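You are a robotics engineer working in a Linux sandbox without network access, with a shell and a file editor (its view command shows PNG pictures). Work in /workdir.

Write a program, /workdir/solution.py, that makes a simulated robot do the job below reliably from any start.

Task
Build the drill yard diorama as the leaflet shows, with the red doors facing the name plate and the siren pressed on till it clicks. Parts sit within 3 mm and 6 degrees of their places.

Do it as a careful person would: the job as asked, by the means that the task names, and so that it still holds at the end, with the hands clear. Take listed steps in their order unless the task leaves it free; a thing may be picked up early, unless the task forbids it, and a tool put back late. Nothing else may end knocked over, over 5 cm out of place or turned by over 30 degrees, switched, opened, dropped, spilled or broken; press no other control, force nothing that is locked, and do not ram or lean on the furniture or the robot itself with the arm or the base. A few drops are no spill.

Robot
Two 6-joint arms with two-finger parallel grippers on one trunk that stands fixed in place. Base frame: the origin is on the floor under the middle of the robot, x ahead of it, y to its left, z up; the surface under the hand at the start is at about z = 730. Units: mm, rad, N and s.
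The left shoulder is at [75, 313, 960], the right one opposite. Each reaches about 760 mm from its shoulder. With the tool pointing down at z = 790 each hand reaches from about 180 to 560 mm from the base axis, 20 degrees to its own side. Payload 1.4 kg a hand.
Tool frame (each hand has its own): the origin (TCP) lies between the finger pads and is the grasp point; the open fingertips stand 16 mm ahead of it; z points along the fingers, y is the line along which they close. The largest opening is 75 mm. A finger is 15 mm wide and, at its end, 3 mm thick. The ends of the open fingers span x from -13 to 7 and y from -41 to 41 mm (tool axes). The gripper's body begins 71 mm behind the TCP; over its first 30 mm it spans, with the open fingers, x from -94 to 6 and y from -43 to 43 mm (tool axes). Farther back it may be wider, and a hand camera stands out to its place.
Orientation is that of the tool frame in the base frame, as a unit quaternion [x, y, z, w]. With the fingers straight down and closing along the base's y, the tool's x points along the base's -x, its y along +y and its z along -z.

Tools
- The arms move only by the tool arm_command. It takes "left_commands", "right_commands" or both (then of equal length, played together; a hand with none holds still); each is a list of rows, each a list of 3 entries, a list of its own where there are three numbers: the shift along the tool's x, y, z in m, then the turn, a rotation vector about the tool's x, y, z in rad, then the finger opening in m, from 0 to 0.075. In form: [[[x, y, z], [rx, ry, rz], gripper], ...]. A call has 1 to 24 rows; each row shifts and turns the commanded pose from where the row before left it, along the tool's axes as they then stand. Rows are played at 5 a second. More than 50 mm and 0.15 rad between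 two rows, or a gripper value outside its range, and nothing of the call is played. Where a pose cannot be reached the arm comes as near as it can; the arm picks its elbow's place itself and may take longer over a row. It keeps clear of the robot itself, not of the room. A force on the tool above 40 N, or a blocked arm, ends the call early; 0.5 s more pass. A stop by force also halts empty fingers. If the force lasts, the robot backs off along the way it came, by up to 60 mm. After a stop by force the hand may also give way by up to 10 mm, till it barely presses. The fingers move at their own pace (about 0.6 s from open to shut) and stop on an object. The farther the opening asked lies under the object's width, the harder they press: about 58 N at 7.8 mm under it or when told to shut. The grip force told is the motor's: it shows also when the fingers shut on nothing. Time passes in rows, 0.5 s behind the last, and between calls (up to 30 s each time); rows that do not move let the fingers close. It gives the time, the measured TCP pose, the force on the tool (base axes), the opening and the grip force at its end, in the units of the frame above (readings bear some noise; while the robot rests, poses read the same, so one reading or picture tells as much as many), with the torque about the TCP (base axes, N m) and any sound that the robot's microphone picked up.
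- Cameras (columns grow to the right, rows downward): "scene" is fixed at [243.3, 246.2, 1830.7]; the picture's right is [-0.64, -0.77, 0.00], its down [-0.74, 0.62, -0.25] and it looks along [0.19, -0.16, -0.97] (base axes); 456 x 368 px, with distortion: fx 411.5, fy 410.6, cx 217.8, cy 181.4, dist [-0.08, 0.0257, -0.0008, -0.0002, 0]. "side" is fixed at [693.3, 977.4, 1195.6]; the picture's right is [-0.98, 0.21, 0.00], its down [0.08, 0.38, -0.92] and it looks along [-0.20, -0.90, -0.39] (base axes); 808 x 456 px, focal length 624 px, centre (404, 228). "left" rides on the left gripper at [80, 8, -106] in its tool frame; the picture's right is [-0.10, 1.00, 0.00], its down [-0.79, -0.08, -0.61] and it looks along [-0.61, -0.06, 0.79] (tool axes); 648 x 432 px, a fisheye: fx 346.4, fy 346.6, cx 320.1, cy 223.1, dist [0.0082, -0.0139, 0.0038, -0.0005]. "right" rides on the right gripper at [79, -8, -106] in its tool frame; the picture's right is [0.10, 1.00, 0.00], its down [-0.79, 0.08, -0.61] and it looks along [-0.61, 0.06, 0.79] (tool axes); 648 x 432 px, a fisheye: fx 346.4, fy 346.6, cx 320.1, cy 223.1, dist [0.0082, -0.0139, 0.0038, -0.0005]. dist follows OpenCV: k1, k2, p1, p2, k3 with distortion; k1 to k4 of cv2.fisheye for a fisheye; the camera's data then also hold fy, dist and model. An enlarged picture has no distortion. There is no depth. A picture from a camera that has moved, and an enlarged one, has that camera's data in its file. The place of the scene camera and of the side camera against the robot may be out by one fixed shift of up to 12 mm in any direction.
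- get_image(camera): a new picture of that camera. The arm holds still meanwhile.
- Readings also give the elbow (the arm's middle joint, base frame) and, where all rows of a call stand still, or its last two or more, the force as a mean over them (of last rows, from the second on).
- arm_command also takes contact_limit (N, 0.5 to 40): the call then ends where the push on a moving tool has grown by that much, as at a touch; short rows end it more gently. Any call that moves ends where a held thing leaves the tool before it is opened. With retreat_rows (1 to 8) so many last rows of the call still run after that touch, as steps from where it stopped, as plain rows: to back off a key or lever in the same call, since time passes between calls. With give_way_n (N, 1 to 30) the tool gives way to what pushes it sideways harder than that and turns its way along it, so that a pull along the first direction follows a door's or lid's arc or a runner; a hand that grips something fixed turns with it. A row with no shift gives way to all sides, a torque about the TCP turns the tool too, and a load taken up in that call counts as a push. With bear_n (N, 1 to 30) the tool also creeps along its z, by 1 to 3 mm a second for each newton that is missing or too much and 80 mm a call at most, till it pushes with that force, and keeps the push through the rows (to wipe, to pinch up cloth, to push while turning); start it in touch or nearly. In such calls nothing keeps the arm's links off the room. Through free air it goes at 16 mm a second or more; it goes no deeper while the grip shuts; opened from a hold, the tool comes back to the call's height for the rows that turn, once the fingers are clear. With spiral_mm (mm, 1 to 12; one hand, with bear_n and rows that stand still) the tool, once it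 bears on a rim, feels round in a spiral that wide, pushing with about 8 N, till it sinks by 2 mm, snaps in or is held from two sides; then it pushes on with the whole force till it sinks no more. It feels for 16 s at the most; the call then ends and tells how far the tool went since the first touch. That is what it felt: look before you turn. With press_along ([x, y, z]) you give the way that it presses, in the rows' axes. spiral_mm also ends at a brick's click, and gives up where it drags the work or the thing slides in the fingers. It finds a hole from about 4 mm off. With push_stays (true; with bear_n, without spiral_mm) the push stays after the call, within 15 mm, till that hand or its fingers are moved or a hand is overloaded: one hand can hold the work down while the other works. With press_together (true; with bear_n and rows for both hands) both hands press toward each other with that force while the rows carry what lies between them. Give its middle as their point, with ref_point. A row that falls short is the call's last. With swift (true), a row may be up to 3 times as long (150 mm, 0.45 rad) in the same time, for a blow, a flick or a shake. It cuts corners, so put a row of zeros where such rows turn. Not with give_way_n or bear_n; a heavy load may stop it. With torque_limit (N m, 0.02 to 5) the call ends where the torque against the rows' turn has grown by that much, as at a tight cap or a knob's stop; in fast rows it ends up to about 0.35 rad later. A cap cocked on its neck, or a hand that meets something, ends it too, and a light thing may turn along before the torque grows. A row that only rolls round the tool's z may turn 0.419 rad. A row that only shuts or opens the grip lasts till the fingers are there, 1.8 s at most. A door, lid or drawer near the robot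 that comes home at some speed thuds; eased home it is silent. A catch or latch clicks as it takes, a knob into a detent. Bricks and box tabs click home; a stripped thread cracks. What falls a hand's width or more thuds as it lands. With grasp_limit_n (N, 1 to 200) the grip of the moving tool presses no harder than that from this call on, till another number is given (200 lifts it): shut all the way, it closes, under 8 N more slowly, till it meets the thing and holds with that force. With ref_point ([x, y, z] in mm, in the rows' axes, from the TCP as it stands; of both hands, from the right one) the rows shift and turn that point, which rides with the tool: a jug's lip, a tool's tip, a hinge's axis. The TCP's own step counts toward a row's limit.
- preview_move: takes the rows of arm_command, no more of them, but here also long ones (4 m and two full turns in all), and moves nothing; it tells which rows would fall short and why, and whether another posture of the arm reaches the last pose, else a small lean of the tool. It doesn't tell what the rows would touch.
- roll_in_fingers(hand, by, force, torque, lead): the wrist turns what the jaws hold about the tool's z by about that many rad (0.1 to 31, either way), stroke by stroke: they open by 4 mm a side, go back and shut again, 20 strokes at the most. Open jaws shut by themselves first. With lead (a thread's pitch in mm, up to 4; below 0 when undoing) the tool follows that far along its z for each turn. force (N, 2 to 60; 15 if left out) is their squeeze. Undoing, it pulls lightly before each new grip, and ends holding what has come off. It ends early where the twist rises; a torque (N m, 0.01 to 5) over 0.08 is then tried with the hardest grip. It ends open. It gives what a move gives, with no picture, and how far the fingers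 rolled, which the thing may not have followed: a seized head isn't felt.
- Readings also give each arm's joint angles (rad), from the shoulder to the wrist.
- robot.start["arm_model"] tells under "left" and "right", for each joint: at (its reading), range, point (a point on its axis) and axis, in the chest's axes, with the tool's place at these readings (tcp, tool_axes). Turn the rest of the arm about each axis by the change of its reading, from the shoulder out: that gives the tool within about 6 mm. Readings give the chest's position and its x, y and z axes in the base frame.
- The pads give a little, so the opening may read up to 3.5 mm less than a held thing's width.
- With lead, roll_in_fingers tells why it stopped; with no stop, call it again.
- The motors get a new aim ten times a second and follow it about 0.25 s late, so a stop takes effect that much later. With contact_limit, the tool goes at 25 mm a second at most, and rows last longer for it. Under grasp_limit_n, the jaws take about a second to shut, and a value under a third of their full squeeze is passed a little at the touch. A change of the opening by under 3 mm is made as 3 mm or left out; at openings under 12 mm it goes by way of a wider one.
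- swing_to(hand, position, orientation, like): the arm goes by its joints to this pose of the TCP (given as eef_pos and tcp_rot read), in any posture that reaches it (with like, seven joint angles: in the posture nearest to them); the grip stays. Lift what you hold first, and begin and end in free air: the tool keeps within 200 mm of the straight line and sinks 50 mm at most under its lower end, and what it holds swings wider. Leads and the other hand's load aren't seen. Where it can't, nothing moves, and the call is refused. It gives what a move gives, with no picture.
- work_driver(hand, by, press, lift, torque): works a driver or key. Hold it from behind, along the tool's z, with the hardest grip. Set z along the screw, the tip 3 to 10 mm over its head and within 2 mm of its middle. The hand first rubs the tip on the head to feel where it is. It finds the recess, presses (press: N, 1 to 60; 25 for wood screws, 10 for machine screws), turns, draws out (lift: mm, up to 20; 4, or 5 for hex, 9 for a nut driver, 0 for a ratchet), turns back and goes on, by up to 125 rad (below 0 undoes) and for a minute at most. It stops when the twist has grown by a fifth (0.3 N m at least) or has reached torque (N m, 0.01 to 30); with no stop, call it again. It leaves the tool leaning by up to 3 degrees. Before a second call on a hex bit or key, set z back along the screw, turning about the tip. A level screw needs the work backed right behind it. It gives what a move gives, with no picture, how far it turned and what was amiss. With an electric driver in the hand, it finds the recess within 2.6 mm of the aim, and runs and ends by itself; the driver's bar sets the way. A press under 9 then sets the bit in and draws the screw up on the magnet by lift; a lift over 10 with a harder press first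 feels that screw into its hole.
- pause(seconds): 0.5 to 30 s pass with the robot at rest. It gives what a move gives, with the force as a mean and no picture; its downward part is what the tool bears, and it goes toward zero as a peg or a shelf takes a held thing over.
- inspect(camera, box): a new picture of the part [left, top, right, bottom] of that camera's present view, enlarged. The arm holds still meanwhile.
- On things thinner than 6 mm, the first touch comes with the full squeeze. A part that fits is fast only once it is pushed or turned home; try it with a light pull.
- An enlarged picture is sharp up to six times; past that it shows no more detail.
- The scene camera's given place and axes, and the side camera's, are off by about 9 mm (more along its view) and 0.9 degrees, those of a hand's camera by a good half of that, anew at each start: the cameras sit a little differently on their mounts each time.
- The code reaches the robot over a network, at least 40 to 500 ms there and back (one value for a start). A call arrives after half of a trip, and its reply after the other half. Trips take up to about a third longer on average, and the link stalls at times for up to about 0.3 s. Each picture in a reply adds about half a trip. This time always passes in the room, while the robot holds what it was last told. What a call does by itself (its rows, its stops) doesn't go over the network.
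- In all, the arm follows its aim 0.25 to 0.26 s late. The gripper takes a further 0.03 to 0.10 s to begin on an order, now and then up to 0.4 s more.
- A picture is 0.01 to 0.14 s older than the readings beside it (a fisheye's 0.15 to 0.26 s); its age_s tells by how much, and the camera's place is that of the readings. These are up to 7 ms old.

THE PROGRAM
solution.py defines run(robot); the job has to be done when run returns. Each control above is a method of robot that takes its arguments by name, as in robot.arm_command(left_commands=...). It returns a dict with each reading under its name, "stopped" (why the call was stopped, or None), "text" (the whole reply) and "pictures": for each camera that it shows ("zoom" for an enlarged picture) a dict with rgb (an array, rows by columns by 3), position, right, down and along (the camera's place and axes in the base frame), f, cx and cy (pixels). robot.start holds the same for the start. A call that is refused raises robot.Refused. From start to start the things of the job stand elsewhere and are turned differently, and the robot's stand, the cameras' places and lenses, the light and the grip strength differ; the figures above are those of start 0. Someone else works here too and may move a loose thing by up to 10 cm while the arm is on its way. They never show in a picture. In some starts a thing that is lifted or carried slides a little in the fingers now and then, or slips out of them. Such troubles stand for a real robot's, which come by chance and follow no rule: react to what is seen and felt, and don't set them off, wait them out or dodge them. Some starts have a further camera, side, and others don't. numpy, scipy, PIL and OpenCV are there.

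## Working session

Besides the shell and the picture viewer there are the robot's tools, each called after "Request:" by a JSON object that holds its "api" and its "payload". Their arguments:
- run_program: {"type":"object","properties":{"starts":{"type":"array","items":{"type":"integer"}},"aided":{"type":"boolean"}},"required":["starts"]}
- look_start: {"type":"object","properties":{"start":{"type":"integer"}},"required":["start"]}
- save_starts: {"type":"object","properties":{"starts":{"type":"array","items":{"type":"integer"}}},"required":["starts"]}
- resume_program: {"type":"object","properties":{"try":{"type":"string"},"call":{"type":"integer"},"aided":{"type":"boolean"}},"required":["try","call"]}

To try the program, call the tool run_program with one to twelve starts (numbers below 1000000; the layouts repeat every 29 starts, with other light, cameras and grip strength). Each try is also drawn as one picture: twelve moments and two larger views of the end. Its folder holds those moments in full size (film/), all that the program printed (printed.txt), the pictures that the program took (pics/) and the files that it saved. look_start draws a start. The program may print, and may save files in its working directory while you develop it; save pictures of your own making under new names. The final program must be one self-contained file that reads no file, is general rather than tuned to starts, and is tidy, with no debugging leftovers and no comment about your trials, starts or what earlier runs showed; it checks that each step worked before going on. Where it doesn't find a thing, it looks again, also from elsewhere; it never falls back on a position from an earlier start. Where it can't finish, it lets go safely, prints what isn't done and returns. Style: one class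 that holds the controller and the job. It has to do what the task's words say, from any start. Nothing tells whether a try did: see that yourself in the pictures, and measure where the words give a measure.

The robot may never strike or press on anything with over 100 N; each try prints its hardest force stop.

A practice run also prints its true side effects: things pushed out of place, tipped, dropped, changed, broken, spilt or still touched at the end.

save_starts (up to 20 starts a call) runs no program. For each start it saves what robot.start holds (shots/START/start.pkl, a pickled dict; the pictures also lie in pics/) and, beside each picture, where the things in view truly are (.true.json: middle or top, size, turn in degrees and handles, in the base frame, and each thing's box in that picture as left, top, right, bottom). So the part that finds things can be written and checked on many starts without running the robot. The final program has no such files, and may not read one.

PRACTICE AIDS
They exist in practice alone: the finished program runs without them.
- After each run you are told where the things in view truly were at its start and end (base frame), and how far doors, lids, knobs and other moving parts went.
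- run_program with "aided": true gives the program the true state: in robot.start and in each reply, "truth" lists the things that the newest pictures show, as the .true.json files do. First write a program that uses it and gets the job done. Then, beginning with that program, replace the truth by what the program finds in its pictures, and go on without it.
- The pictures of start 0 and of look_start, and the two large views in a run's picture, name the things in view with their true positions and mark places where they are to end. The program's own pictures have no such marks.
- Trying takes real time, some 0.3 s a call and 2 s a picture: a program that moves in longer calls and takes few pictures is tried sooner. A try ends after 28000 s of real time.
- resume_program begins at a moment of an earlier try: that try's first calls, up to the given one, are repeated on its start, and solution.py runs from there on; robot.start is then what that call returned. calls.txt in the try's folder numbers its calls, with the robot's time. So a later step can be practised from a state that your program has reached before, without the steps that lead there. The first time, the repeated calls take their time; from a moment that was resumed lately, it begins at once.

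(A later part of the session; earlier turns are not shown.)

View /tmp/a.png

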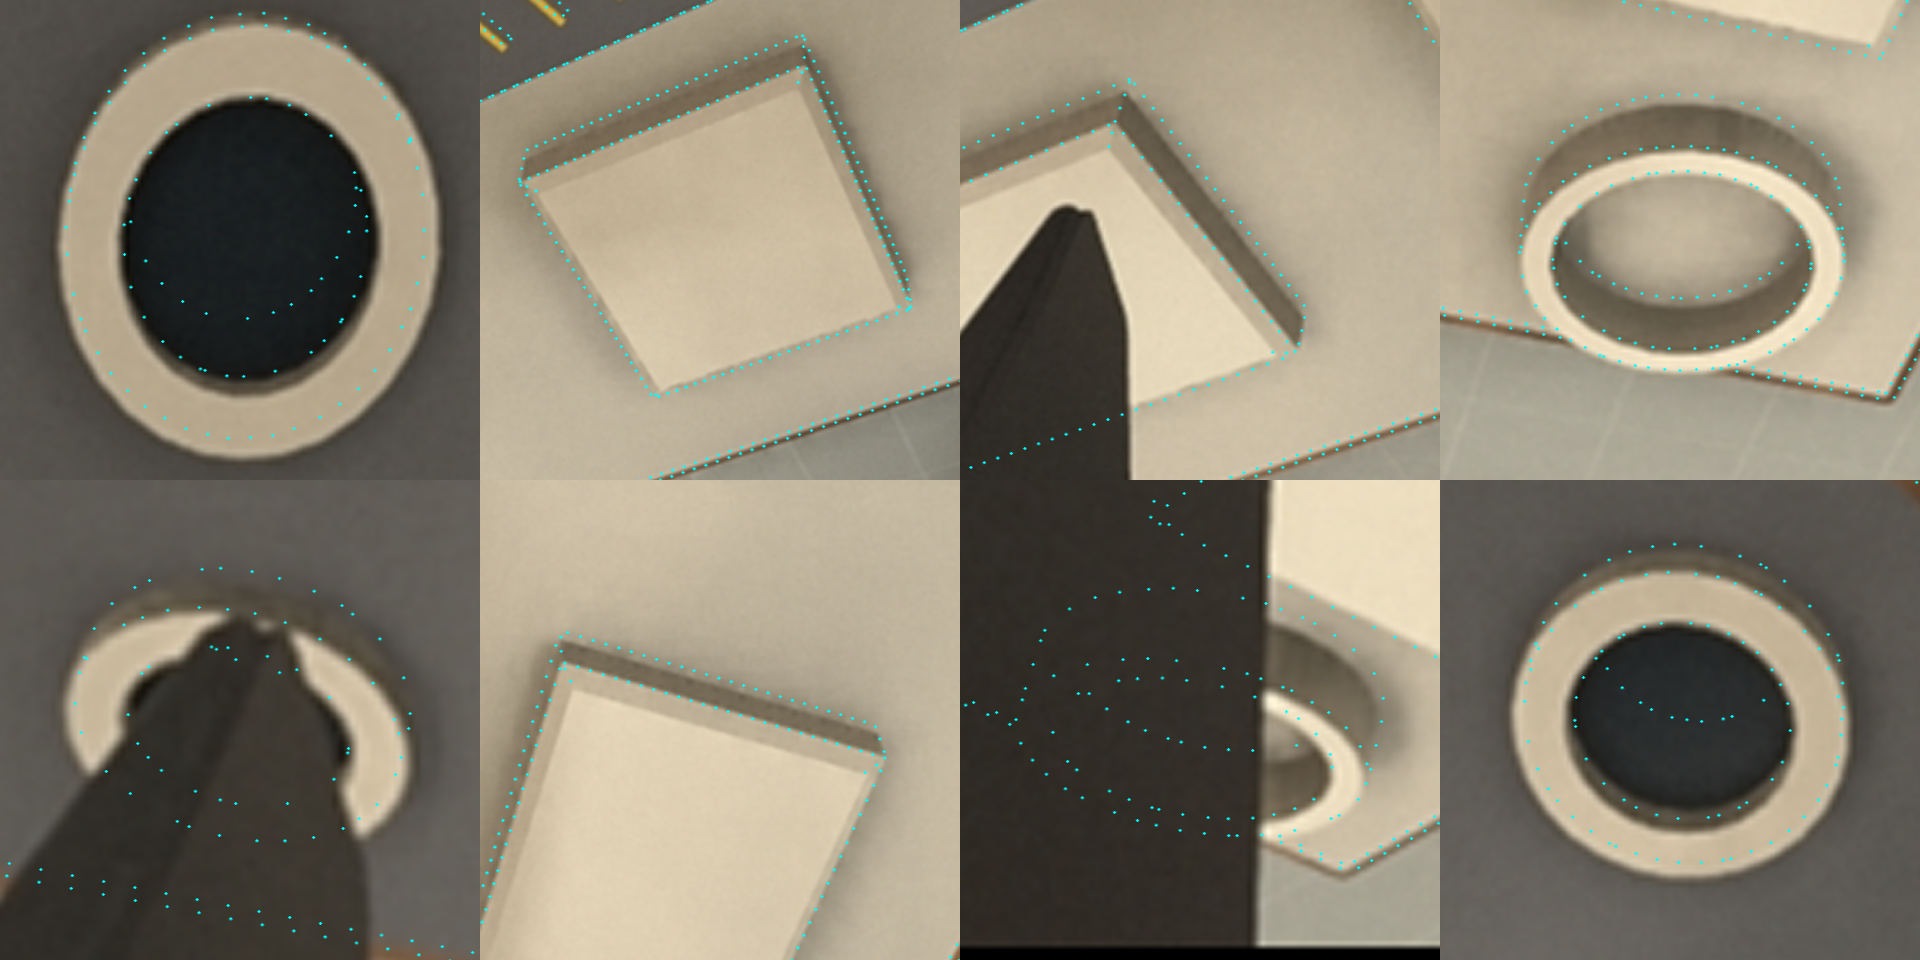

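```bash
cd /workdir && ls . src dev runs && wc -l src/*.py dev/*.py
```

```text
.:
dev
pics
runs
shots
solution.py
src
start0

dev:
P.json
__pycache__
geo.pkl
geo.py
kin.py
lib.py
mont.py
par.py
t1.py
t2.py
tru.py

runs:
003_start0
004_start0
005_start1
005_start14
005_start5
006_start14
006_start2

src:
a_geom.py
b_shapes.py
c_vision.py
   82 src/a_geom.py
   53 src/b_shapes.py
  197 src/c_vision.py
   68 dev/geo.py
   81 dev/kin.py
   21 dev/lib.py
   11 dev/mont.py
   51 dev/par.py
   16 dev/t1.py
   15 dev/t2.py
   10 dev/tru.py
  605 total
```

```bash
cd /workdir && cat src/a_geom.py src/b_shapes.py src/c_vision.py
```

```text
import itertools
from types import SimpleNamespace as Bag

import cv2
import numpy as np
from scipy.spatial import ConvexHull
from scipy.spatial.transform import Rotation

# ---------------------------------------------------------------- poses

X, Y, Z = np.eye(3)
DEG = np.pi / 180


def turn(vector):
    return cv2.Rodrigues(np.asarray(vector, float))[0]


def turn_of(R):
    return Rotation.from_matrix(R[:3, :3]).as_rotvec()


def pose(R=np.eye(3), p=(0, 0, 0)):
    T = np.eye(4)
    T[:3, :3], T[:3, 3] = R, p
    return T


def shift(*p):
    return pose(p=np.ravel(p))


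def spin(vector):
    return pose(turn(vector))


def inv(T):
    """The inverse of one pose or of a stack of poses."""
    out = np.zeros_like(T)
    out[..., :3, :3] = np.swapaxes(T[..., :3, :3], -1, -2)
    out[..., :3, 3:] = -out[..., :3, :3] @ T[..., :3, 3:]
    out[..., 3, 3] = 1
    return out


def at(T, points):
    """Points carried by one pose or by a stack of poses."""
    points = np.asarray(points, float)
    if points.ndim == 1:
        return T[..., :3, :3] @ points + T[..., :3, 3]
    return points @ np.swapaxes(T[..., :3, :3], -1, -2) + T[..., None, :3, 3]


def about(pivot, twist):
    """The motion that turns by twist[3:] about a point and shifts it by twist[:3]."""
    R = turn(twist[3:])
    return pose(R, pivot - R @ pivot + twist[:3])


def twist_between(A, B):
    """Shift and turn, in the outer frame's axes, that take pose A to pose B."""
    return np.r_[B[:3, 3] - A[:3, 3], turn_of(B[:3, :3] @ A[:3, :3].T)]


def blend(A, B, share):
    return about(A[:3, 3], twist_between(A, B) * share) @ A


def norm(v):
    return np.linalg.norm(v, axis=-1)


def unit(v):
    return v / (norm(v)[..., None] + 1e-12)


def spread(mm, degrees, R=np.eye(3)):
    """The covariance of a twist, from its deviations along and about the axes R."""
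    axes = np.kron(np.eye(2), R)
    return axes @ np.diag(np.r_[np.ones(3) * mm, np.ones(3) * degrees * DEG] ** 2) @ axes.T


# ---------------------------------------------------------------- shapes (mm)

BRICK, TILE, CREAM, DOOR = (135, 66, 50), (160, 72, 54), (195, 186, 165), (165, 38, 34)
PANE, SLATE, ROAD, PAVING = (45, 48, 52), (70, 75, 88), (92, 93, 98), (180, 174, 162)
WOOD, PINE, YELLOW, WHITE = (120, 80, 46), (178, 146, 98), (200, 160, 45), (225, 220, 205)
BLUE, RED, GREEN, BLACK = (40, 78, 145), (190, 38, 36), (38, 72, 52), (40, 40, 38)
GREY, CLOTH, IRON, GLASS = (142, 142, 135), (84, 116, 88), (62, 63, 68), (200, 185, 125)


def solid(points, colour, top=None, hole=False):
    """A convex piece: its planes with their colours, and its edges with the normals beside them."""
    points = np.asarray(points, float)
    hull = ConvexHull(points)
    _, first, face = np.unique(hull.equations.round(4) + 0.0, axis=0, return_index=True, return_inverse=True)
    planes = hull.equations[first]
    edges = [(*np.intersect1d(hull.simplices[i], hull.simplices[j]), face[i], face[j])
             for i, row in enumerate(hull.neighbors) for j in row if face[i] < face[j]]
    a, b, left, right = np.array(edges).T
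    colours = np.where(planes[:, 2:3] * (-1 if hole else 1) > 0.99, top or colour, colour)
    return Bag(points=points, planes=planes, colours=colours, hole=hole, ends=(a, b),
               edges=np.stack([points[a], points[b], planes[left, :3], planes[right, :3]], 1))


def loft(levels, colour, centre=(0, 0), **more):
    """A piece with rectangular cross sections: (z, half length, half width) each."""
    return solid([(centre[0] + i * x, centre[1] + j * y, z)
                  for z, x, y in levels for i in (-1, 1) for j in (-1, 1)], colour, **more)


def box(xs, ys, zs, colour, **more):
    return solid(list(itertools.product(xs, ys, zs)), colour, **more)


def lathe(levels, colour, centre=(0, 0), sides=24, **more):
    """A round piece: (z, radius) each."""
    angles = np.arange(sides) * 2 * np.pi / sides
    return solid([(centre[0] + r * np.cos(a), centre[1] + r * np.sin(a), z)
                  for z, r in levels for a in angles], colour, **more)


def shape(pieces):
    """Pieces joined into one thing; those marked as holes are cut out of the others."""
    counts = [len(p.planes) for p in pieces]
    points = np.vstack([p.points for p in pieces])
    edges = np.vstack([p.edges for p in pieces])
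    hole = np.array([p.hole for p in pieces])
    return Bag(planes=np.vstack([p.planes for p in pieces]), colours=np.vstack([p.colours for p in pieces]),
               starts=np.cumsum([0] + counts[:-1]), owner=np.repeat(np.arange(len(pieces)), counts),
               hole=hole, edges=edges, sharp=(edges[:, 2] * edges[:, 3]).sum(1) < 0.88,
               hollow=np.repeat(hole, [len(p.edges) for p in pieces]),
               low=points.min(0), high=points.max(0), pieces=pieces)


# ---------------------------------------------------------------- pictures

def view_of(picture):
    """A picture with its camera; T is the camera's pose: right, down, along and place."""
    axes = np.array([picture["right"], picture["down"], picture["along"]], float).T
    return Bag(rgb=picture["rgb"], T=pose(Rotation.from_matrix(axes).as_matrix(), picture["position"]),
               f=np.array([picture["f"], picture.get("fy", picture["f"])]),
               c=np.array([picture["cx"], picture["cy"]]) - 0.5,
               model=picture.get("model"), dist=picture.get("dist"), blurred={})


def bend(view, r):
    """How far from the picture's middle, in focal lengths, a ray of slope r lands."""
    k = view.dist
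    if view.model == "fisheye":
        t = np.arctan(r)
        return t * (1 + t**2 * (k[0] + t**2 * (k[1] + t**2 * (k[2] + t**2 * k[3]))))
    if view.model == "radial":
        return r * (1 + k[0] * r**2 + k[1] * r**4)
    return r


def project(view, points):
    p = (np.asarray(points, float) - view.T[:3, 3]) @ view.T[:3, :3]
    slope = p[..., :2] / np.maximum(p[..., 2:], 1e-3)
    r = norm(slope)[..., None] + 1e-9
    return slope / r * bend(view, r) * view.f + view.c


def rays_through(view, pixels):
    flat = (np.asarray(pixels, float) - view.c) / view.f
    slopes = np.tan(np.linspace(0, 1.4, 400))
    r = np.interp(norm(flat), bend(view, slopes), slopes)[..., None]
    return unit(np.concatenate([unit(flat) * r, np.ones_like(r)], -1)) @ view.T[:3, :3].T


def inside(view, pixels, margin=0):
    size = np.array(view.rgb.shape[1::-1])
    return ((pixels >= margin) & (pixels <= size - 1 - margin)).all(-1)


def sample(view, pixels, step=1.0):
    """The picture's colours at a table of pixels, smoothed to suit their spacing."""
    level = int(round(2 * np.log2(max(step, 1))))
    if level not in view.blurred:
        view.blurred[level] = cv2.GaussianBlur(view.rgb.astype(np.float32), (0, 0), 0.55 * 2 ** (level / 2))
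    return cv2.remap(view.blurred[level], pixels.astype(np.float32), None, cv2.INTER_LINEAR,
                     borderMode=cv2.BORDER_REPLICATE)


def cast(things, eye, rays):
    """For rays from one point: how far each goes, the shaded colour it meets and that thing's number."""
    depth = np.full(len(rays), np.inf)
    colour = np.full((len(rays), 3), 140.0)
    which = np.full(len(rays), -1)
    for number, (form, T) in enumerate(things):
        origin, local = at(inv(T), eye), rays @ T[:3, :3] + 1e-9
        low, high = (form.low - origin) / local, (form.high - origin) / local
        enter, leave = np.minimum(low, high).max(1), np.maximum(low, high).min(1)
        near = np.flatnonzero((enter <= leave) & (leave > 0) & (enter < depth))
        if not len(near):
            continue
        slant = (form.planes[:, :3] @ local[near].T).astype(np.float32)
        reach = -(form.planes @ np.r_[origin, 1]).astype(np.float32)[:, None] / slant
        enter = np.maximum.reduceat(np.where(slant < 0, reach, -np.inf), form.starts)
        leave = np.minimum.reduceat(np.where(slant > 0, reach, np.inf), form.starts)
        first = enter[~form.hole]
        for start, end in zip(enter[form.hole], leave[form.hole]):
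            first = np.where((start < first + 0.05) & (first < end), end, first)
        first = np.where((first < leave[~form.hole]) & (first > 0), first, np.inf).min(0)
        hit = first < depth[near]
        plane = (reach[:, hit] == first[hit]).argmax(0)
        up = form.planes[plane, :3] @ T[2, :3] * np.where(form.hole[form.owner[plane]], -1, 1)
        depth[near[hit]], which[near[hit]] = first[hit], number
        colour[near[hit]] = form.colours[plane] * (0.72 + 0.28 * up)[:, None]
    return depth, colour, which


def edge_points(view, things, others, step, most):
    """Points on the things' visible edges, with the colours expected across each."""
    eye = view.T[:3, 3]
    ends = []
    for form, T in things:
        facing = np.einsum("eij,ej->ei", form.edges[:, 2:], at(inv(T), eye) - form.edges[:, 0]) > 0
        shown = form.sharp & (facing.any(1) | form.hollow) | (facing[:, 0] != facing[:, 1]) & ~form.hollow
        ends.append(at(T, form.edges[shown, :2].reshape(-1, 3)).reshape(-1, 2, 3))
    a, b = np.vstack(ends).transpose(1, 0, 2)
    length = norm(unit(a - eye) - unit(b - eye)) * view.f[0]
    total = np.cumsum(length)
    marks = np.arange(0.5, min(total[-1] / (2 * step), 6 * most)) * max(2 * step, total[-1] / (6 * most))
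    edge = np.minimum(np.searchsorted(total, marks), len(a) - 1)
    points = b[edge] + (a - b)[edge] * ((total[edge] - marks) / length[edge])[:, None]
    keep = np.flatnonzero(inside(view, project(view, points), 3 * step))
    distance = norm(points[keep] - eye)
    keep = keep[cast(things + others, eye, unit(points[keep] - eye))[0] > distance - 0.25]
    keep = keep[np.linspace(0, len(keep) - 1, min(len(keep), most)).astype(int)]
    points, tangent = points[keep], unit(b - a)[edge[keep]]
    normal = unit(np.cross(points - eye, tangent))
    pitch = norm(points - eye) * step / view.f[0]
    across = points[:, None] + (normal * pitch[:, None])[:, None] * np.arange(-2.5, 3)[:, None]
    colours = cast(things + others, eye, unit(across.reshape(-1, 3) - eye))[1].reshape(-1, 6, 3)
    return Bag(points=points, tangent=tangent, normal=normal, pitch=pitch, colours=colours, edge=edge[keep])


OPPONENT = np.array([[0.33, 0.33, 0.33], [1.1, -1.1, 0], [0.5, 0.5, -1]], np.float32).T


def edge_likeness(view, e, step, reach):
    """How well the picture matches each expected edge, for shifts of -reach to reach steps across it."""
    pixel = project(view, e.points)
    across = project(view, e.points + e.normal * e.pitch[:, None]) - pixel
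    along = unit(project(view, e.points + e.tangent * 0.1) - pixel) * 1.5 * step
    line = pixel[:, None] + across[:, None] * np.arange(-reach - 3.5, reach + 4)[:, None]
    seen = sum(sample(view, line + along[:, None] * k, step) for k in (-1, 0, 1)) / 3
    window = np.lib.stride_tricks.sliding_window_view
    level = window(seen.mean(2), 8, 1).mean(2) + 12
    seen = window(np.diff(seen, axis=1) @ OPPONENT, 7, 1)
    steps = np.pad(np.diff(e.colours, axis=1) @ OPPONENT, ((0, 0), (2, 2), (0, 0)))
    wanted = 0.3 * steps[:, :-2] + 0.4 * steps[:, 1:-1] + 0.3 * steps[:, 2:]
    wanted = (wanted / (e.colours.mean((1, 2)) + 12)[:, None, None]).transpose(0, 2, 1)
    strength = (wanted**2).sum((1, 2))
    match = np.einsum("nsck,nck->ns", seen, wanted) / level
    energy = np.einsum("nsck,nsck->ns", seen, seen) / level**2
    likeness = np.maximum(2 * match / (strength[:, None] + energy + 0.001), 0) ** 2
    return likeness * inside(view, line[:, 4:-3]), strength / (strength + 0.01)


DRAWS = np.random.default_rng(0).normal(size=(3000, 6)) * np.linspace(0, 1.4, 3000)[:, None] ** 0.3


def settle(likeness, weight, slopes, rest, pull, twist, width):
    """From a first twist on, draw the edges to the likeliest shifts nearby. Returns twist and information."""
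    shifts = np.arange(likeness.shape[1]) - likeness.shape[1] // 2
    for width in np.geomspace(max(width, 1.0), 0.9, 7):
        near = likeness * np.exp(-0.5 * ((shifts - (slopes @ twist)[:, None]) / width) ** 2)
        mass = near.sum(1) + 1e-9
        goal = slopes @ twist + 1.5 * (near @ shifts / mass - slopes @ twist)
        trust = weight * near.max(1) ** 2 / (near.max(1) + 0.1)
        trust *= min(1, 60 / (trust.sum() + 1e-9)) / (0.45 * width) ** 2
        information = slopes.T @ (slopes * trust[:, None])
        twist = np.linalg.solve(information + pull, slopes.T @ (trust * goal) + pull @ rest)
    return twist, information


def fit(view, things, others, pivot, prior, most=260):
    """Move the things as one, within the prior covariance, till their edges match the picture.

    Returns the motion, its twist about the pivot, the picture's information on that twist,
    how much edge is in view and the share of it that matches (0 to 1).
    """
    pull = np.linalg.inv(prior)
    motion, twist, doubt = np.eye(4), np.zeros(6), prior
    result = Bag(motion=motion, twist=twist, information=np.zeros((6, 6)), edges=0.0, match=0.0)
    scale = view.f[0] / np.mean([norm(T[:3, 3] - view.T[:3, 3]) for _, T in things])
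    size = max(np.sort(form.high - form.low)[1] for form, _ in things) * scale
    finest = max(1.0, min(scale / 4, size / 30))
    step = finest
    for stage in range(3):
        moved = [(form, motion @ T) for form, T in things]
        centre = pivot + twist[:3]
        if stage == 0:
            lever = norm(things[0][1][:3, 3] - pivot) + size / scale / 2
            doubt_px = scale * np.sqrt(max(np.diag(prior)[:3]) + max(np.diag(prior)[3:]) * lever**2)
            step = np.clip(doubt_px / 5, finest, max(size / 22, finest))
        else:
            step = max(finest, step / 2.2) if stage == 1 else finest
        e = edge_points(view, moved, others, step, most if stage else most * 2 // 3)
        if len(e.points) < 8:
            return result
        slopes = np.c_[e.normal, np.cross(e.points - centre, e.normal)] / e.pitch[:, None]
        sway = np.sqrt(np.einsum("ni,ij,nj->n", slopes, doubt, slopes))
        reach = int(np.clip(2.5 * sway.max(), 6, 45))
        likeness, weight = edge_likeness(view, e, step, reach)
        firsts, width = [np.zeros(6)], 2.0 if stage == 1 else 1.3
        if stage == 0 and sway.mean() > 1.2:
            width = np.clip(sway.mean() / 4, 1.2, 3)
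            soft = cv2.GaussianBlur(likeness.astype(np.float32), (int(4 * width) | 1, 1), width * 0.8)
            soft = np.pad(soft * weight[:, None].astype(np.float32), ((0, 0), (1, 1)))
            draws = DRAWS @ np.linalg.cholesky(prior).T
            column = np.clip((slopes @ draws.T + reach + 1.5).astype(np.int32), 0, 2 * reach + 2)
            firsts = draws[np.argsort(-np.take_along_axis(soft, column, 1).sum(0))[:6]]
        best = None
        for first in firsts:
            change, information = settle(likeness, weight, slopes, -twist, pull, first, width)
            column = np.clip(slopes @ change + reach, 0, 2 * reach)
            close = np.exp(-0.5 * ((np.arange(2 * reach + 1) - column[:, None]) / 1.2) ** 2)
            match = weight @ (likeness * close).max(1) / (weight.sum() + 1e-9)
            merit = match - 0.004 * (twist + change) @ pull @ (twist + change)
            if best is None or merit > best[0]:
                best = merit, match, change, information
        _, match, change, information = best
        motion = about(centre, change) @ motion
        twist = np.r_[at(motion, pivot) - pivot, turn_of(motion)]
        doubt = np.linalg.inv(information + pull)
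    return Bag(motion=motion, twist=twist, information=information, edges=weight.sum(), match=match)
```

```bash
cd /workdir && cat dev/kin.py dev/lib.py dev/par.py dev/tru.py dev/mont.py; cat dev/P.json
```

```text
import numpy as np, pickle
from scipy.spatial.transform import Rotation as Rot
J=[0,1,3,4,5,6]
def rv(v): return Rot.from_rotvec(v).as_matrix()
def rx(a): return rv([a,0,0])
def ry(a): return rv([0,a,0])
def rz(a): return rv([0,0,a])
def pose(R=np.eye(3),p=(0,0,0)):
    T=np.eye(4);T[:3,:3]=R;T[:3,3]=p;return T
def inv(T): return pose(T[:3,:3].T,-T[:3,:3].T@T[:3,3])
DOWN=np.diag([-1.,1,-1])
SG={'left':1,'right':-1}
FORE=np.hypot(245,60); KINK=np.arctan2(60,245)
LO=np.array([-2.58,-1.53,0.30,-1.536,-1.536,-2.059]); HI=np.array([2.58,2.05,3.05,1.536,1.536,2.059])
def canon(h,q):
    q=np.array(q)[J]; s=SG[h]
    return np.array([-s*q[0],q[1],q[2],q[3],s*(q[4]-np.pi/2),s*q[5]])
def fk(h,a):
    T=pose(rz(a[0]),(60,300*SG[h],960))@pose(ry(a[1]),(20,0,0))@pose(ry(a[2]-np.pi/2),(0,0,264))@pose(ry(a[3]-np.pi/2),(245,0,60))
    return T@pose(rx(a[4]),(0,0,-74))@pose(rz(a[5]))@pose(DOWN,(-44,0,-166.3))
def ik(h,T):
    R=T[:3,:3];W=T[:3,3]-44*R[:,0]-166.3*R[:,2]-np.array([60,300*SG[h],960])
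    yaw=np.arctan2(W[1],W[0]); M=rz(-yaw)@R@DOWN
    pitch=np.arctan2(M[0,2],M[2,2]); roll=-np.arcsin(M[1,2]); spin=np.arctan2(M[1,0],M[1,1])
    r=np.hypot(W[0],W[1])-20+74*np.sin(pitch); z=W[2]+74*np.cos(pitch)
    c=(r*r+z*z-264**2-FORE**2)/(2*264*FORE)
    if abs(c)>1: return None
    b=np.arccos(c); q2=np.arctan2(r,z)-np.arctan2(FORE*np.sin(b),264+FORE*c); q3=b+KINK
    a=np.array([yaw,q2,q3,pitch-q2-q3+np.pi,roll,spin])
    return a if (a>=LO).all() and (a<=HI).all() else None
def read(r,h): return pose(Rot.from_quat(r[h+'_tcp_rot']).as_matrix(),r[h+'_eef_pos'])
def step(A,B):
    D=inv(A)@B; return D[:3,3],Rot.from_matrix(D[:3,:3]).as_rotvec()
class Rig:
    def __init__(s,robot):
        s.r=robot; s.last=robot.start; s.cmd={h:read(s.last,h) for h in SG}; s.grip={h:75. for h in SG}; s.log=[('start',None,robot.start)]
    def call(s,name,**k):
        r=getattr(s.r,name)(**k)
        if 'time' in r: s.last=r
        s.log.append((name,dict(k,cmd={h:s.cmd[h].copy() for h in SG}),r)); return r
    def play(s,paths,**k):
        n=max(len(p) for p in paths.values())
        for i in range(0,n,24):
            a={}
            for h,p in paths.items():
                rows=[]
                for j in range(i,min(n,i+24)):
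                    T=p[min(j,len(p)-1)]; d,w=step(s.cmd[h],T); s.cmd[h]=T
                    rows.append([list(d/1000),list(w),s.grip[h]/1000])
                a[h+'_commands']=rows
            r=s.call('arm_command',**a,**k)
            if r['stopped']:
                print('stopped',r['stopped'])
                for h in paths: s.cmd[h]=read(r,h)
                break
        return r
    def jpath(s,h,T,mm=48,rad=.145):
        a=ik(h,s.cmd[h]);b=ik(h,T)
        if b is None or a is None: print('no ik',h,T[:3,3]); return [s.cmd[h]]
        n=1
        while True:
            P=[fk(h,a+(b-a)*t) for t in np.linspace(0,1,n+1)]
            if all(np.linalg.norm(d)<mm and np.linalg.norm(w)<rad for d,w in (step(x,y) for x,y in zip(P,P[1:]))): return P[1:]
            n+=1
    def lpath(s,h,T,mm=40,rad=.12):
        A=s.cmd[h];d,w=step(A,T);n=int(max(np.linalg.norm(d)/mm,np.linalg.norm(w)/rad))+1
        return [A@pose(rv(w*t),d*t) for t in np.linspace(0,1,n+1)[1:]]
    def go(s,hold=1,**t):
        P={h:s.jpath(h,T) for h,T in t.items()}
        n=max(len(p) for p in P.values())+hold
        return s.play({h:p+[p[-1]]*(n-len(p)) for h,p in P.items()})
    def save(s): pickle.dump(s.log,open('log.pkl','wb'))
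def tool(p,yaw=0,tilt=0,roll=0): return pose(rz(np.radians(yaw))@ry(-np.radians(tilt))@rx(np.radians(roll))@DOWN,p)
def project(c,P):
    X=(np.asarray(P)-c['position'])@np.array([c['right'],c['down'],c['along']]).T
    x=X[...,:2]/X[...,2:];r=np.linalg.norm(x,axis=-1,keepdims=True)
    if c.get('model')=='fisheye':
        t=np.arctan(r);k=c['dist'];x=x/r*t*(1+k[0]*t**2+k[1]*t**4+k[2]*t**6+k[3]*t**8)
    elif 'dist' in c:
        k=c['dist'];x=x*(1+k[0]*r**2+k[1]*r**4)
    return x*[c['f'],c.get('fy',c['f'])]+[c['cx'],c['cy']]
import sys,glob,pickle
sys.path.insert(0,'/workdir/dev')
exec(''.join(open(f).read() for f in sorted(glob.glob('/workdir/src/[a-c]_*.py'))))
from mont import mont
import kin
np.set_printoptions(precision=2,suppress=True,linewidth=170)
def overlay(view,things,others=(),crop=None,up=1,gamma=.8):
    e=edge_points(view,list(things),list(others),1,4000)
    im=(255*(view.rgb/255.)**gamma).astype('u1'); u=project(view,e.points)
    if crop and len(u):
        c=(u.min(0)+u.max(0))/2; h=(u.max(0)-u.min(0)).max()*crop/2
        k=600/(2*h); M=np.array([[k,0,300-k*c[0]],[0,k,300-k*c[1]]])
        im=cv2.warpAffine(im,M,(600,600),flags=cv2.INTER_CUBIC); u=u*k+M[:,2]
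    elif up>1:
        im=cv2.resize(im,None,fx=up,fy=up,interpolation=cv2.INTER_CUBIC); u=(u+.5)*up-.5
    for p in u: cv2.circle(im,(int(p[0]*16),int(p[1]*16)),10,(0,255,255),-1,cv2.LINE_AA,4)
    return im
def render(view,things,k=2):
    h,w=view.rgb.shape[:2]; px=np.stack(np.meshgrid(np.arange(0,w,k),np.arange(0,h,k)),-1)
    r=rays_through(view,px).reshape(-1,3)
    return np.vstack([cast(things,view.T[:3,3],r[i:i+20000])[1] for i in range(0,len(r),20000)]).reshape(px.shape[0],-1,3).astype('u1')
from lib import *
P=dict(bh=14.,bd=1.2,ry=-8.,tx=-72.,ty=24.,tw=22.,ph=8.,ch=2.,chh=2.,hx=28.,hy=26.,hl=40.,hw=20.,bx=104.,by=34.,bo=19.,bi=16.,brh=8.,s1=-110.,s2=108.,sy=-46.,so=11.,si=8.,sh=2.,
 l0=-13.,ld=41.,lw=.6,la=-10.6,lb=-64.,y0=-92.5,yd=9.,ya=-13.5,yb=-40.5,ys=10.,yw=.5,
 w=28.,h=50.,co=.5,c0=47.,pw=22.,pz=58.,wx=11.,w0=15.,w1=40.,wf=1.5,dx=13.,d1=38.,
 Hl=46.,Hw=26.,Hh=48.,Hc0=45.,Hpl=40.,Hpw=20.,Hpz=56.,Hwx=9.,Hw0=20.,Hw1=36.,Hd0=3.,Hd1=39.,Hdz=39.,
 Rl=49.,Rw=29.,Rf=9.,Rh=26.,Rr=1.3,
 Dw=29.,Dh=12.,Dr=27.5,Dz=22.,Dt=.8,Dp=7.,Dpz=24.,Dq=4.5,Dqz=29.,Dqt=31.,
 Sr=9.5,Sh=13.,Sc=10.5,St=18.,Br=15.,Bh=36.,Bt=38.,B0=9.,B1=28.,
 Lr=7.,Lh=28.,Lh2=34.,Ls=2.3,Lg0=77.,Lgr0=4.,Lg1=87.,Lgr1=6.,Lc=7.5,Lt=93.,Kx=320.,Ky=60.,Kl=50.,Kw=15.,Kh=10.,Kr=8.)
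def plug(z,x,y,h,p,centre=(0,0)): return loft([(z,x,y),(z+h-p.chh,x,y),(z+h,x-p.ch,y-p.ch)],CREAM,centre)
def model(name,P):
    p=Bag(**P)
    if name=='base':
        z=p.bh
        L=[loft([(0,130,70),(z-.1,130,70)],WOOD),box((-130+p.bd,130-p.bd),(p.ry,70-p.bd),(z-1,z),PAVING),box((-130+p.bd,130-p.bd),(-70+p.bd,p.ry),(z-1,z),ROAD),
           plug(z,p.tw,p.tw,p.ph,p,(p.tx,p.ty)),plug(z,p.hl,p.hw,p.ph,p,(p.hx,p.hy)),
           lathe([(z,p.bo),(z+p.brh,p.bo)],CREAM,(p.bx,p.by)),lathe([(z+.01,p.bi),(z+p.brh,p.bi)],PAVING,(p.bx,p.by),hole=True)]
        for x in (p.s1,p.s2): L+=[lathe([(z,p.so),(z+p.sh,p.so)],CREAM,(x,p.sy)),lathe([(2,p.si),(z+p.sh,p.si)],BLACK,(x,p.sy),hole=True)]
        for k in range(3): L.append(box(p.l0+k*p.ld+np.array([-1,1])*p.lw,(p.lb,p.la),(z-1,z+.05),WHITE))
        for k in range(6): L.append(solid([(p.y0+k*p.yd+d+i*p.yw,y,h) for d,y in((0,p.ya),(p.ys,p.yb)) for i in(-1,1) for h in (z-1,z+.05)],YELLOW))
        return shape(L)
    if name in('ground','window'):
        L=[loft([(0,p.w,p.w),(p.h+.05,p.w,p.w)],BRICK,top=TILE),loft([(p.c0,p.w+p.co,p.w+p.co),(p.h,p.w+p.co,p.w+p.co)],CREAM),plug(p.h,p.pw,p.pw,p.pz-p.h,p)]
        if name=='window':
            for sw in (1,-1):
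                L+=[box(*[(-p.wx,p.wx),(-p.w-.2,p.w+.2)][::sw],(p.w0,p.w1),CREAM),box(*[(-p.wx+p.wf,p.wx-p.wf),(-p.w-.3,p.w+.3)][::sw],(p.w0+p.wf,p.w1-p.wf),PANE)]
        return shape(L)
    if name=='house':
        L=[loft([(0,p.Hl,p.Hw),(p.Hh+.05,p.Hl,p.Hw)],BRICK,top=TILE),loft([(p.Hc0,p.Hl+p.co,p.Hw+p.co),(p.Hh,p.Hl+p.co,p.Hw+p.co)],CREAM),plug(p.Hh,p.Hpl,p.Hpw,p.Hpz-p.Hh,p),
           box((-p.Hl-.2,p.Hl+.2),(-p.Hwx,p.Hwx),(p.Hw0,p.Hw1),CREAM),box((-p.Hl-.3,p.Hl+.3),(-p.Hwx+p.wf,p.Hwx-p.wf),(p.Hw0+p.wf,p.Hw1-p.wf),PANE)]
        return shape(L)
    if name=='roof':
        return shape([loft([(0,p.Rl,p.Rw),(p.Rf,p.Rl,p.Rw)],CREAM),loft([(p.Rf,p.Rl,p.Rw),(p.Rh,p.Rl,.2)],SLATE),loft([(p.Rh-p.Rr,p.Rl,p.Rr),(p.Rh+p.Rr/2,p.Rl,p.Rr)],TILE)])
    if name=='deck':
        L=[loft([(0,p.Dw,p.Dw),(p.Dh,p.Dw,p.Dw)],(165,155,138)),lathe([(p.Dh,p.Dp),(p.Dpz,p.Dp)],IRON),lathe([(p.Dpz,p.Dq),(p.Dqz,p.Dq),(p.Dqt,p.Dq-1.3)],IRON)]
        for sw in(1,-1):
            for s in(1,-1): L.append(box(*[(-p.Dr,p.Dr),(s*p.Dr-p.Dt,s*p.Dr+p.Dt)][::sw],(p.Dz-p.Dt,p.Dz+p.Dt),YELLOW))
        return shape(L)
    if name=='siren': return shape([lathe([(0,p.Sr),(p.Sh,p.Sr)],(160,34,32)),lathe([(p.Sh,p.Sc),(p.Sh+(p.St-p.Sh)*.65,p.Sc*.55),(p.St,1)],RED)])
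    if name=='butt': return shape([lathe([(0,p.Br-1),(1,p.Br),(p.Bh,p.Br),(p.Bt,3)],BLUE)])
    if name=='post': return shape([lathe([(0,p.Lr),(p.Lh,p.Lr),(p.Lh2,p.Ls)],GREEN,sides=16),lathe([(p.Lh,p.Ls),(p.Lg0,p.Ls)],GREEN,sides=16),lathe([(p.Lg0,p.Lgr0),(p.Lg1,p.Lgr1)],GLASS,sides=16),lathe([(p.Lg1,p.Lc),(p.Lt,1.5)],GREEN,sides=16)])
    if name=='board': return shape([loft([(-9,380,160),(0,380,160)],PINE,top=GREY),loft([(0,p.Kw,p.Kl),(p.Kh,p.Kw,p.Kl)],PINE,(p.Kx,p.Ky))])
    if name=='table': return shape([box((-700,575),(-260,560),(-30,-9),CLOTH)])
NAMES={'tower ground storey':'ground','tower window storey':'window','tower roof deck':'deck','model pump house':'house','pump house roof':'roof','model water butt':'butt','model lantern post':'post','model siren':'siren','diorama base':'base'}
def world(truth):
    out=[]
    for t in truth:
        if t['name'] in NAMES and not t['tilt']:
            out.append((NAMES[t['name']],pose(turn(Z*t['yaw']*DEG),[*t['centre'][:2],t['foot_top_z'][0]])))
    B=[T for n,T in out if n=='base'][0]
    return out+[('board',B),('table',B)]
import json,pickle,numpy as np
def truth(s):
    th={}
    for c in ['scene','side','left','right']:
        try: t=json.load(open(f'/workdir/shots/{s}/pics/000_{c}.true.json'))
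        except: continue
        for x in t['things']:
            th[(x['name'],tuple(x['centre']))]=x
    return [th[k] for k in sorted(th)]
def start(s): return pickle.load(open(f'/workdir/shots/{s}/start.pkl','rb'))
from PIL import Image, ImageDraw
import numpy as np
def mont(ims,path,cols=3,w=640,gamma=1,labels=None):
    ims=[Image.fromarray((255*(m/255.)**gamma).astype('u1')) for m in ims]
    ims=[m.resize((w,int(m.height*w/m.width)),Image.LANCZOS) for m in ims]
    h=max(m.height for m in ims)
    W=Image.new('RGB',(w*cols,h*((len(ims)+cols-1)//cols)))
    for i,m in enumerate(ims):
        if labels: ImageDraw.Draw(m).text((3,3),str(labels[i]),fill=(255,255,0))
        W.paste(m,((i%cols)*w,(i//cols)*h))
    W.save(path)
{"bh": 10.987516464680613, "bd": 1.3722045333964947, "ry": -7.16276348197406, "tx": -72.16246071907754, "ty": 24.187180933644843, "tw": 21.794188787062257, "ph": 9.6973857023133, "ch": 2.394959270316795, "chh": 0.9871738097360782, "hx": 28.057057365865038, "hy": 25.97337093447013, "hl": 39.91816112177234, "hw": 19.61250169259232, "bx": 104.3058079782043, "by": 34.2750516457697, "bo": 18.853756960317604, "bi": 14.998850554171916, "brh": 8.425404173123624, "s1": -108.27522096969061, "s2": 108.01601181538079, "sy": -45.98992043839051, "so": 10.162956107162422, "si": 6.896848593224098, "sh": 3.6840657028481587, "l0": -13.012547358754093, "ld": 41.14492561619302, "lw": 1.051200018343415, "la": -10.838242924153347, "lb": -63.40921807350251, "y0": -92.79803319593553, "yd": 9.101555454559975, "ya": -13.536951264636617, "yb": -40.23559254765361, "ys": 9.993321263815096, "yw": 0.9111514064358991, "w": 28.0, "h": 49.597799889451785, "co": -0.12066799533799304, "c0": 45.542424283296604, "pw": 21.648906242838024, "pz": 58.0, "wx": 10.35750180440009, "w0": 13.748389377632602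, "w1": 38.72675550302437, "wf": 1.227691681282228, "dx": 13.191738371936566, "d1": 38.19173837037437, "Hl": 46.0, "Hw": 26.0, "Hh": 48.140843892506965, "Hc0": 44.26393115626242, "Hpl": 39.46637905037953, "Hpw": 19.890043886192277, "Hpz": 56.0, "Hwx": 9.44067647182676, "Hw0": 16.06052906284416, "Hw1": 35.21795799288509, "Hd0": 3.191738370374366, "Hd1": 39.191738370374374, "Hdz": 39.19173837037438, "Rl": 49.0, "Rw": 29.0, "Rf": 9.574013942870362, "Rh": 25.800745223782734, "Rr": 1.5004463245910726, "Dw": 29.0, "Dh": 12.14124778114954, "Dr": 27.261612884084165, "Dz": 21.688793122427192, "Dt": 0.9461810641690935, "Dp": 6.876253614286046, "Dpz": 24.754289120485918, "Dq": 4.644972415934963, "Dqz": 30.02037353244764, "Dqt": 31.0, "Sr": 9.517204798104087, "Sh": 13.40543473089659, "Sc": 10.65005652977954, "St": 18.0, "Br": 15.0, "Bh": 36.18624444459301, "Bt": 38.0, "B0": 9.191738370374114, "B1": 28.19173837037411, "Lr": 6.976578130498273, "Lh": 28.80092137819582, "Lh2": 34.09955033180406, "Ls": 2.140946658200638, "Lg0": 76.53952011034698, "Lgr0": 3.699061475028735, "Lg1": 87.43253274504532, "Lgr1": 6.850300140086097, "Lc": 7.586816998206378, "Lt": 93.5906303961139, "Kx": 320.42051341431727, "Ky": 60.19386693308311, "Kl": 50.098754974633806, "Kw": 15.173852147265174, "Kh": 10.071112866398474, "Kr": 8.191738372890534}
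```

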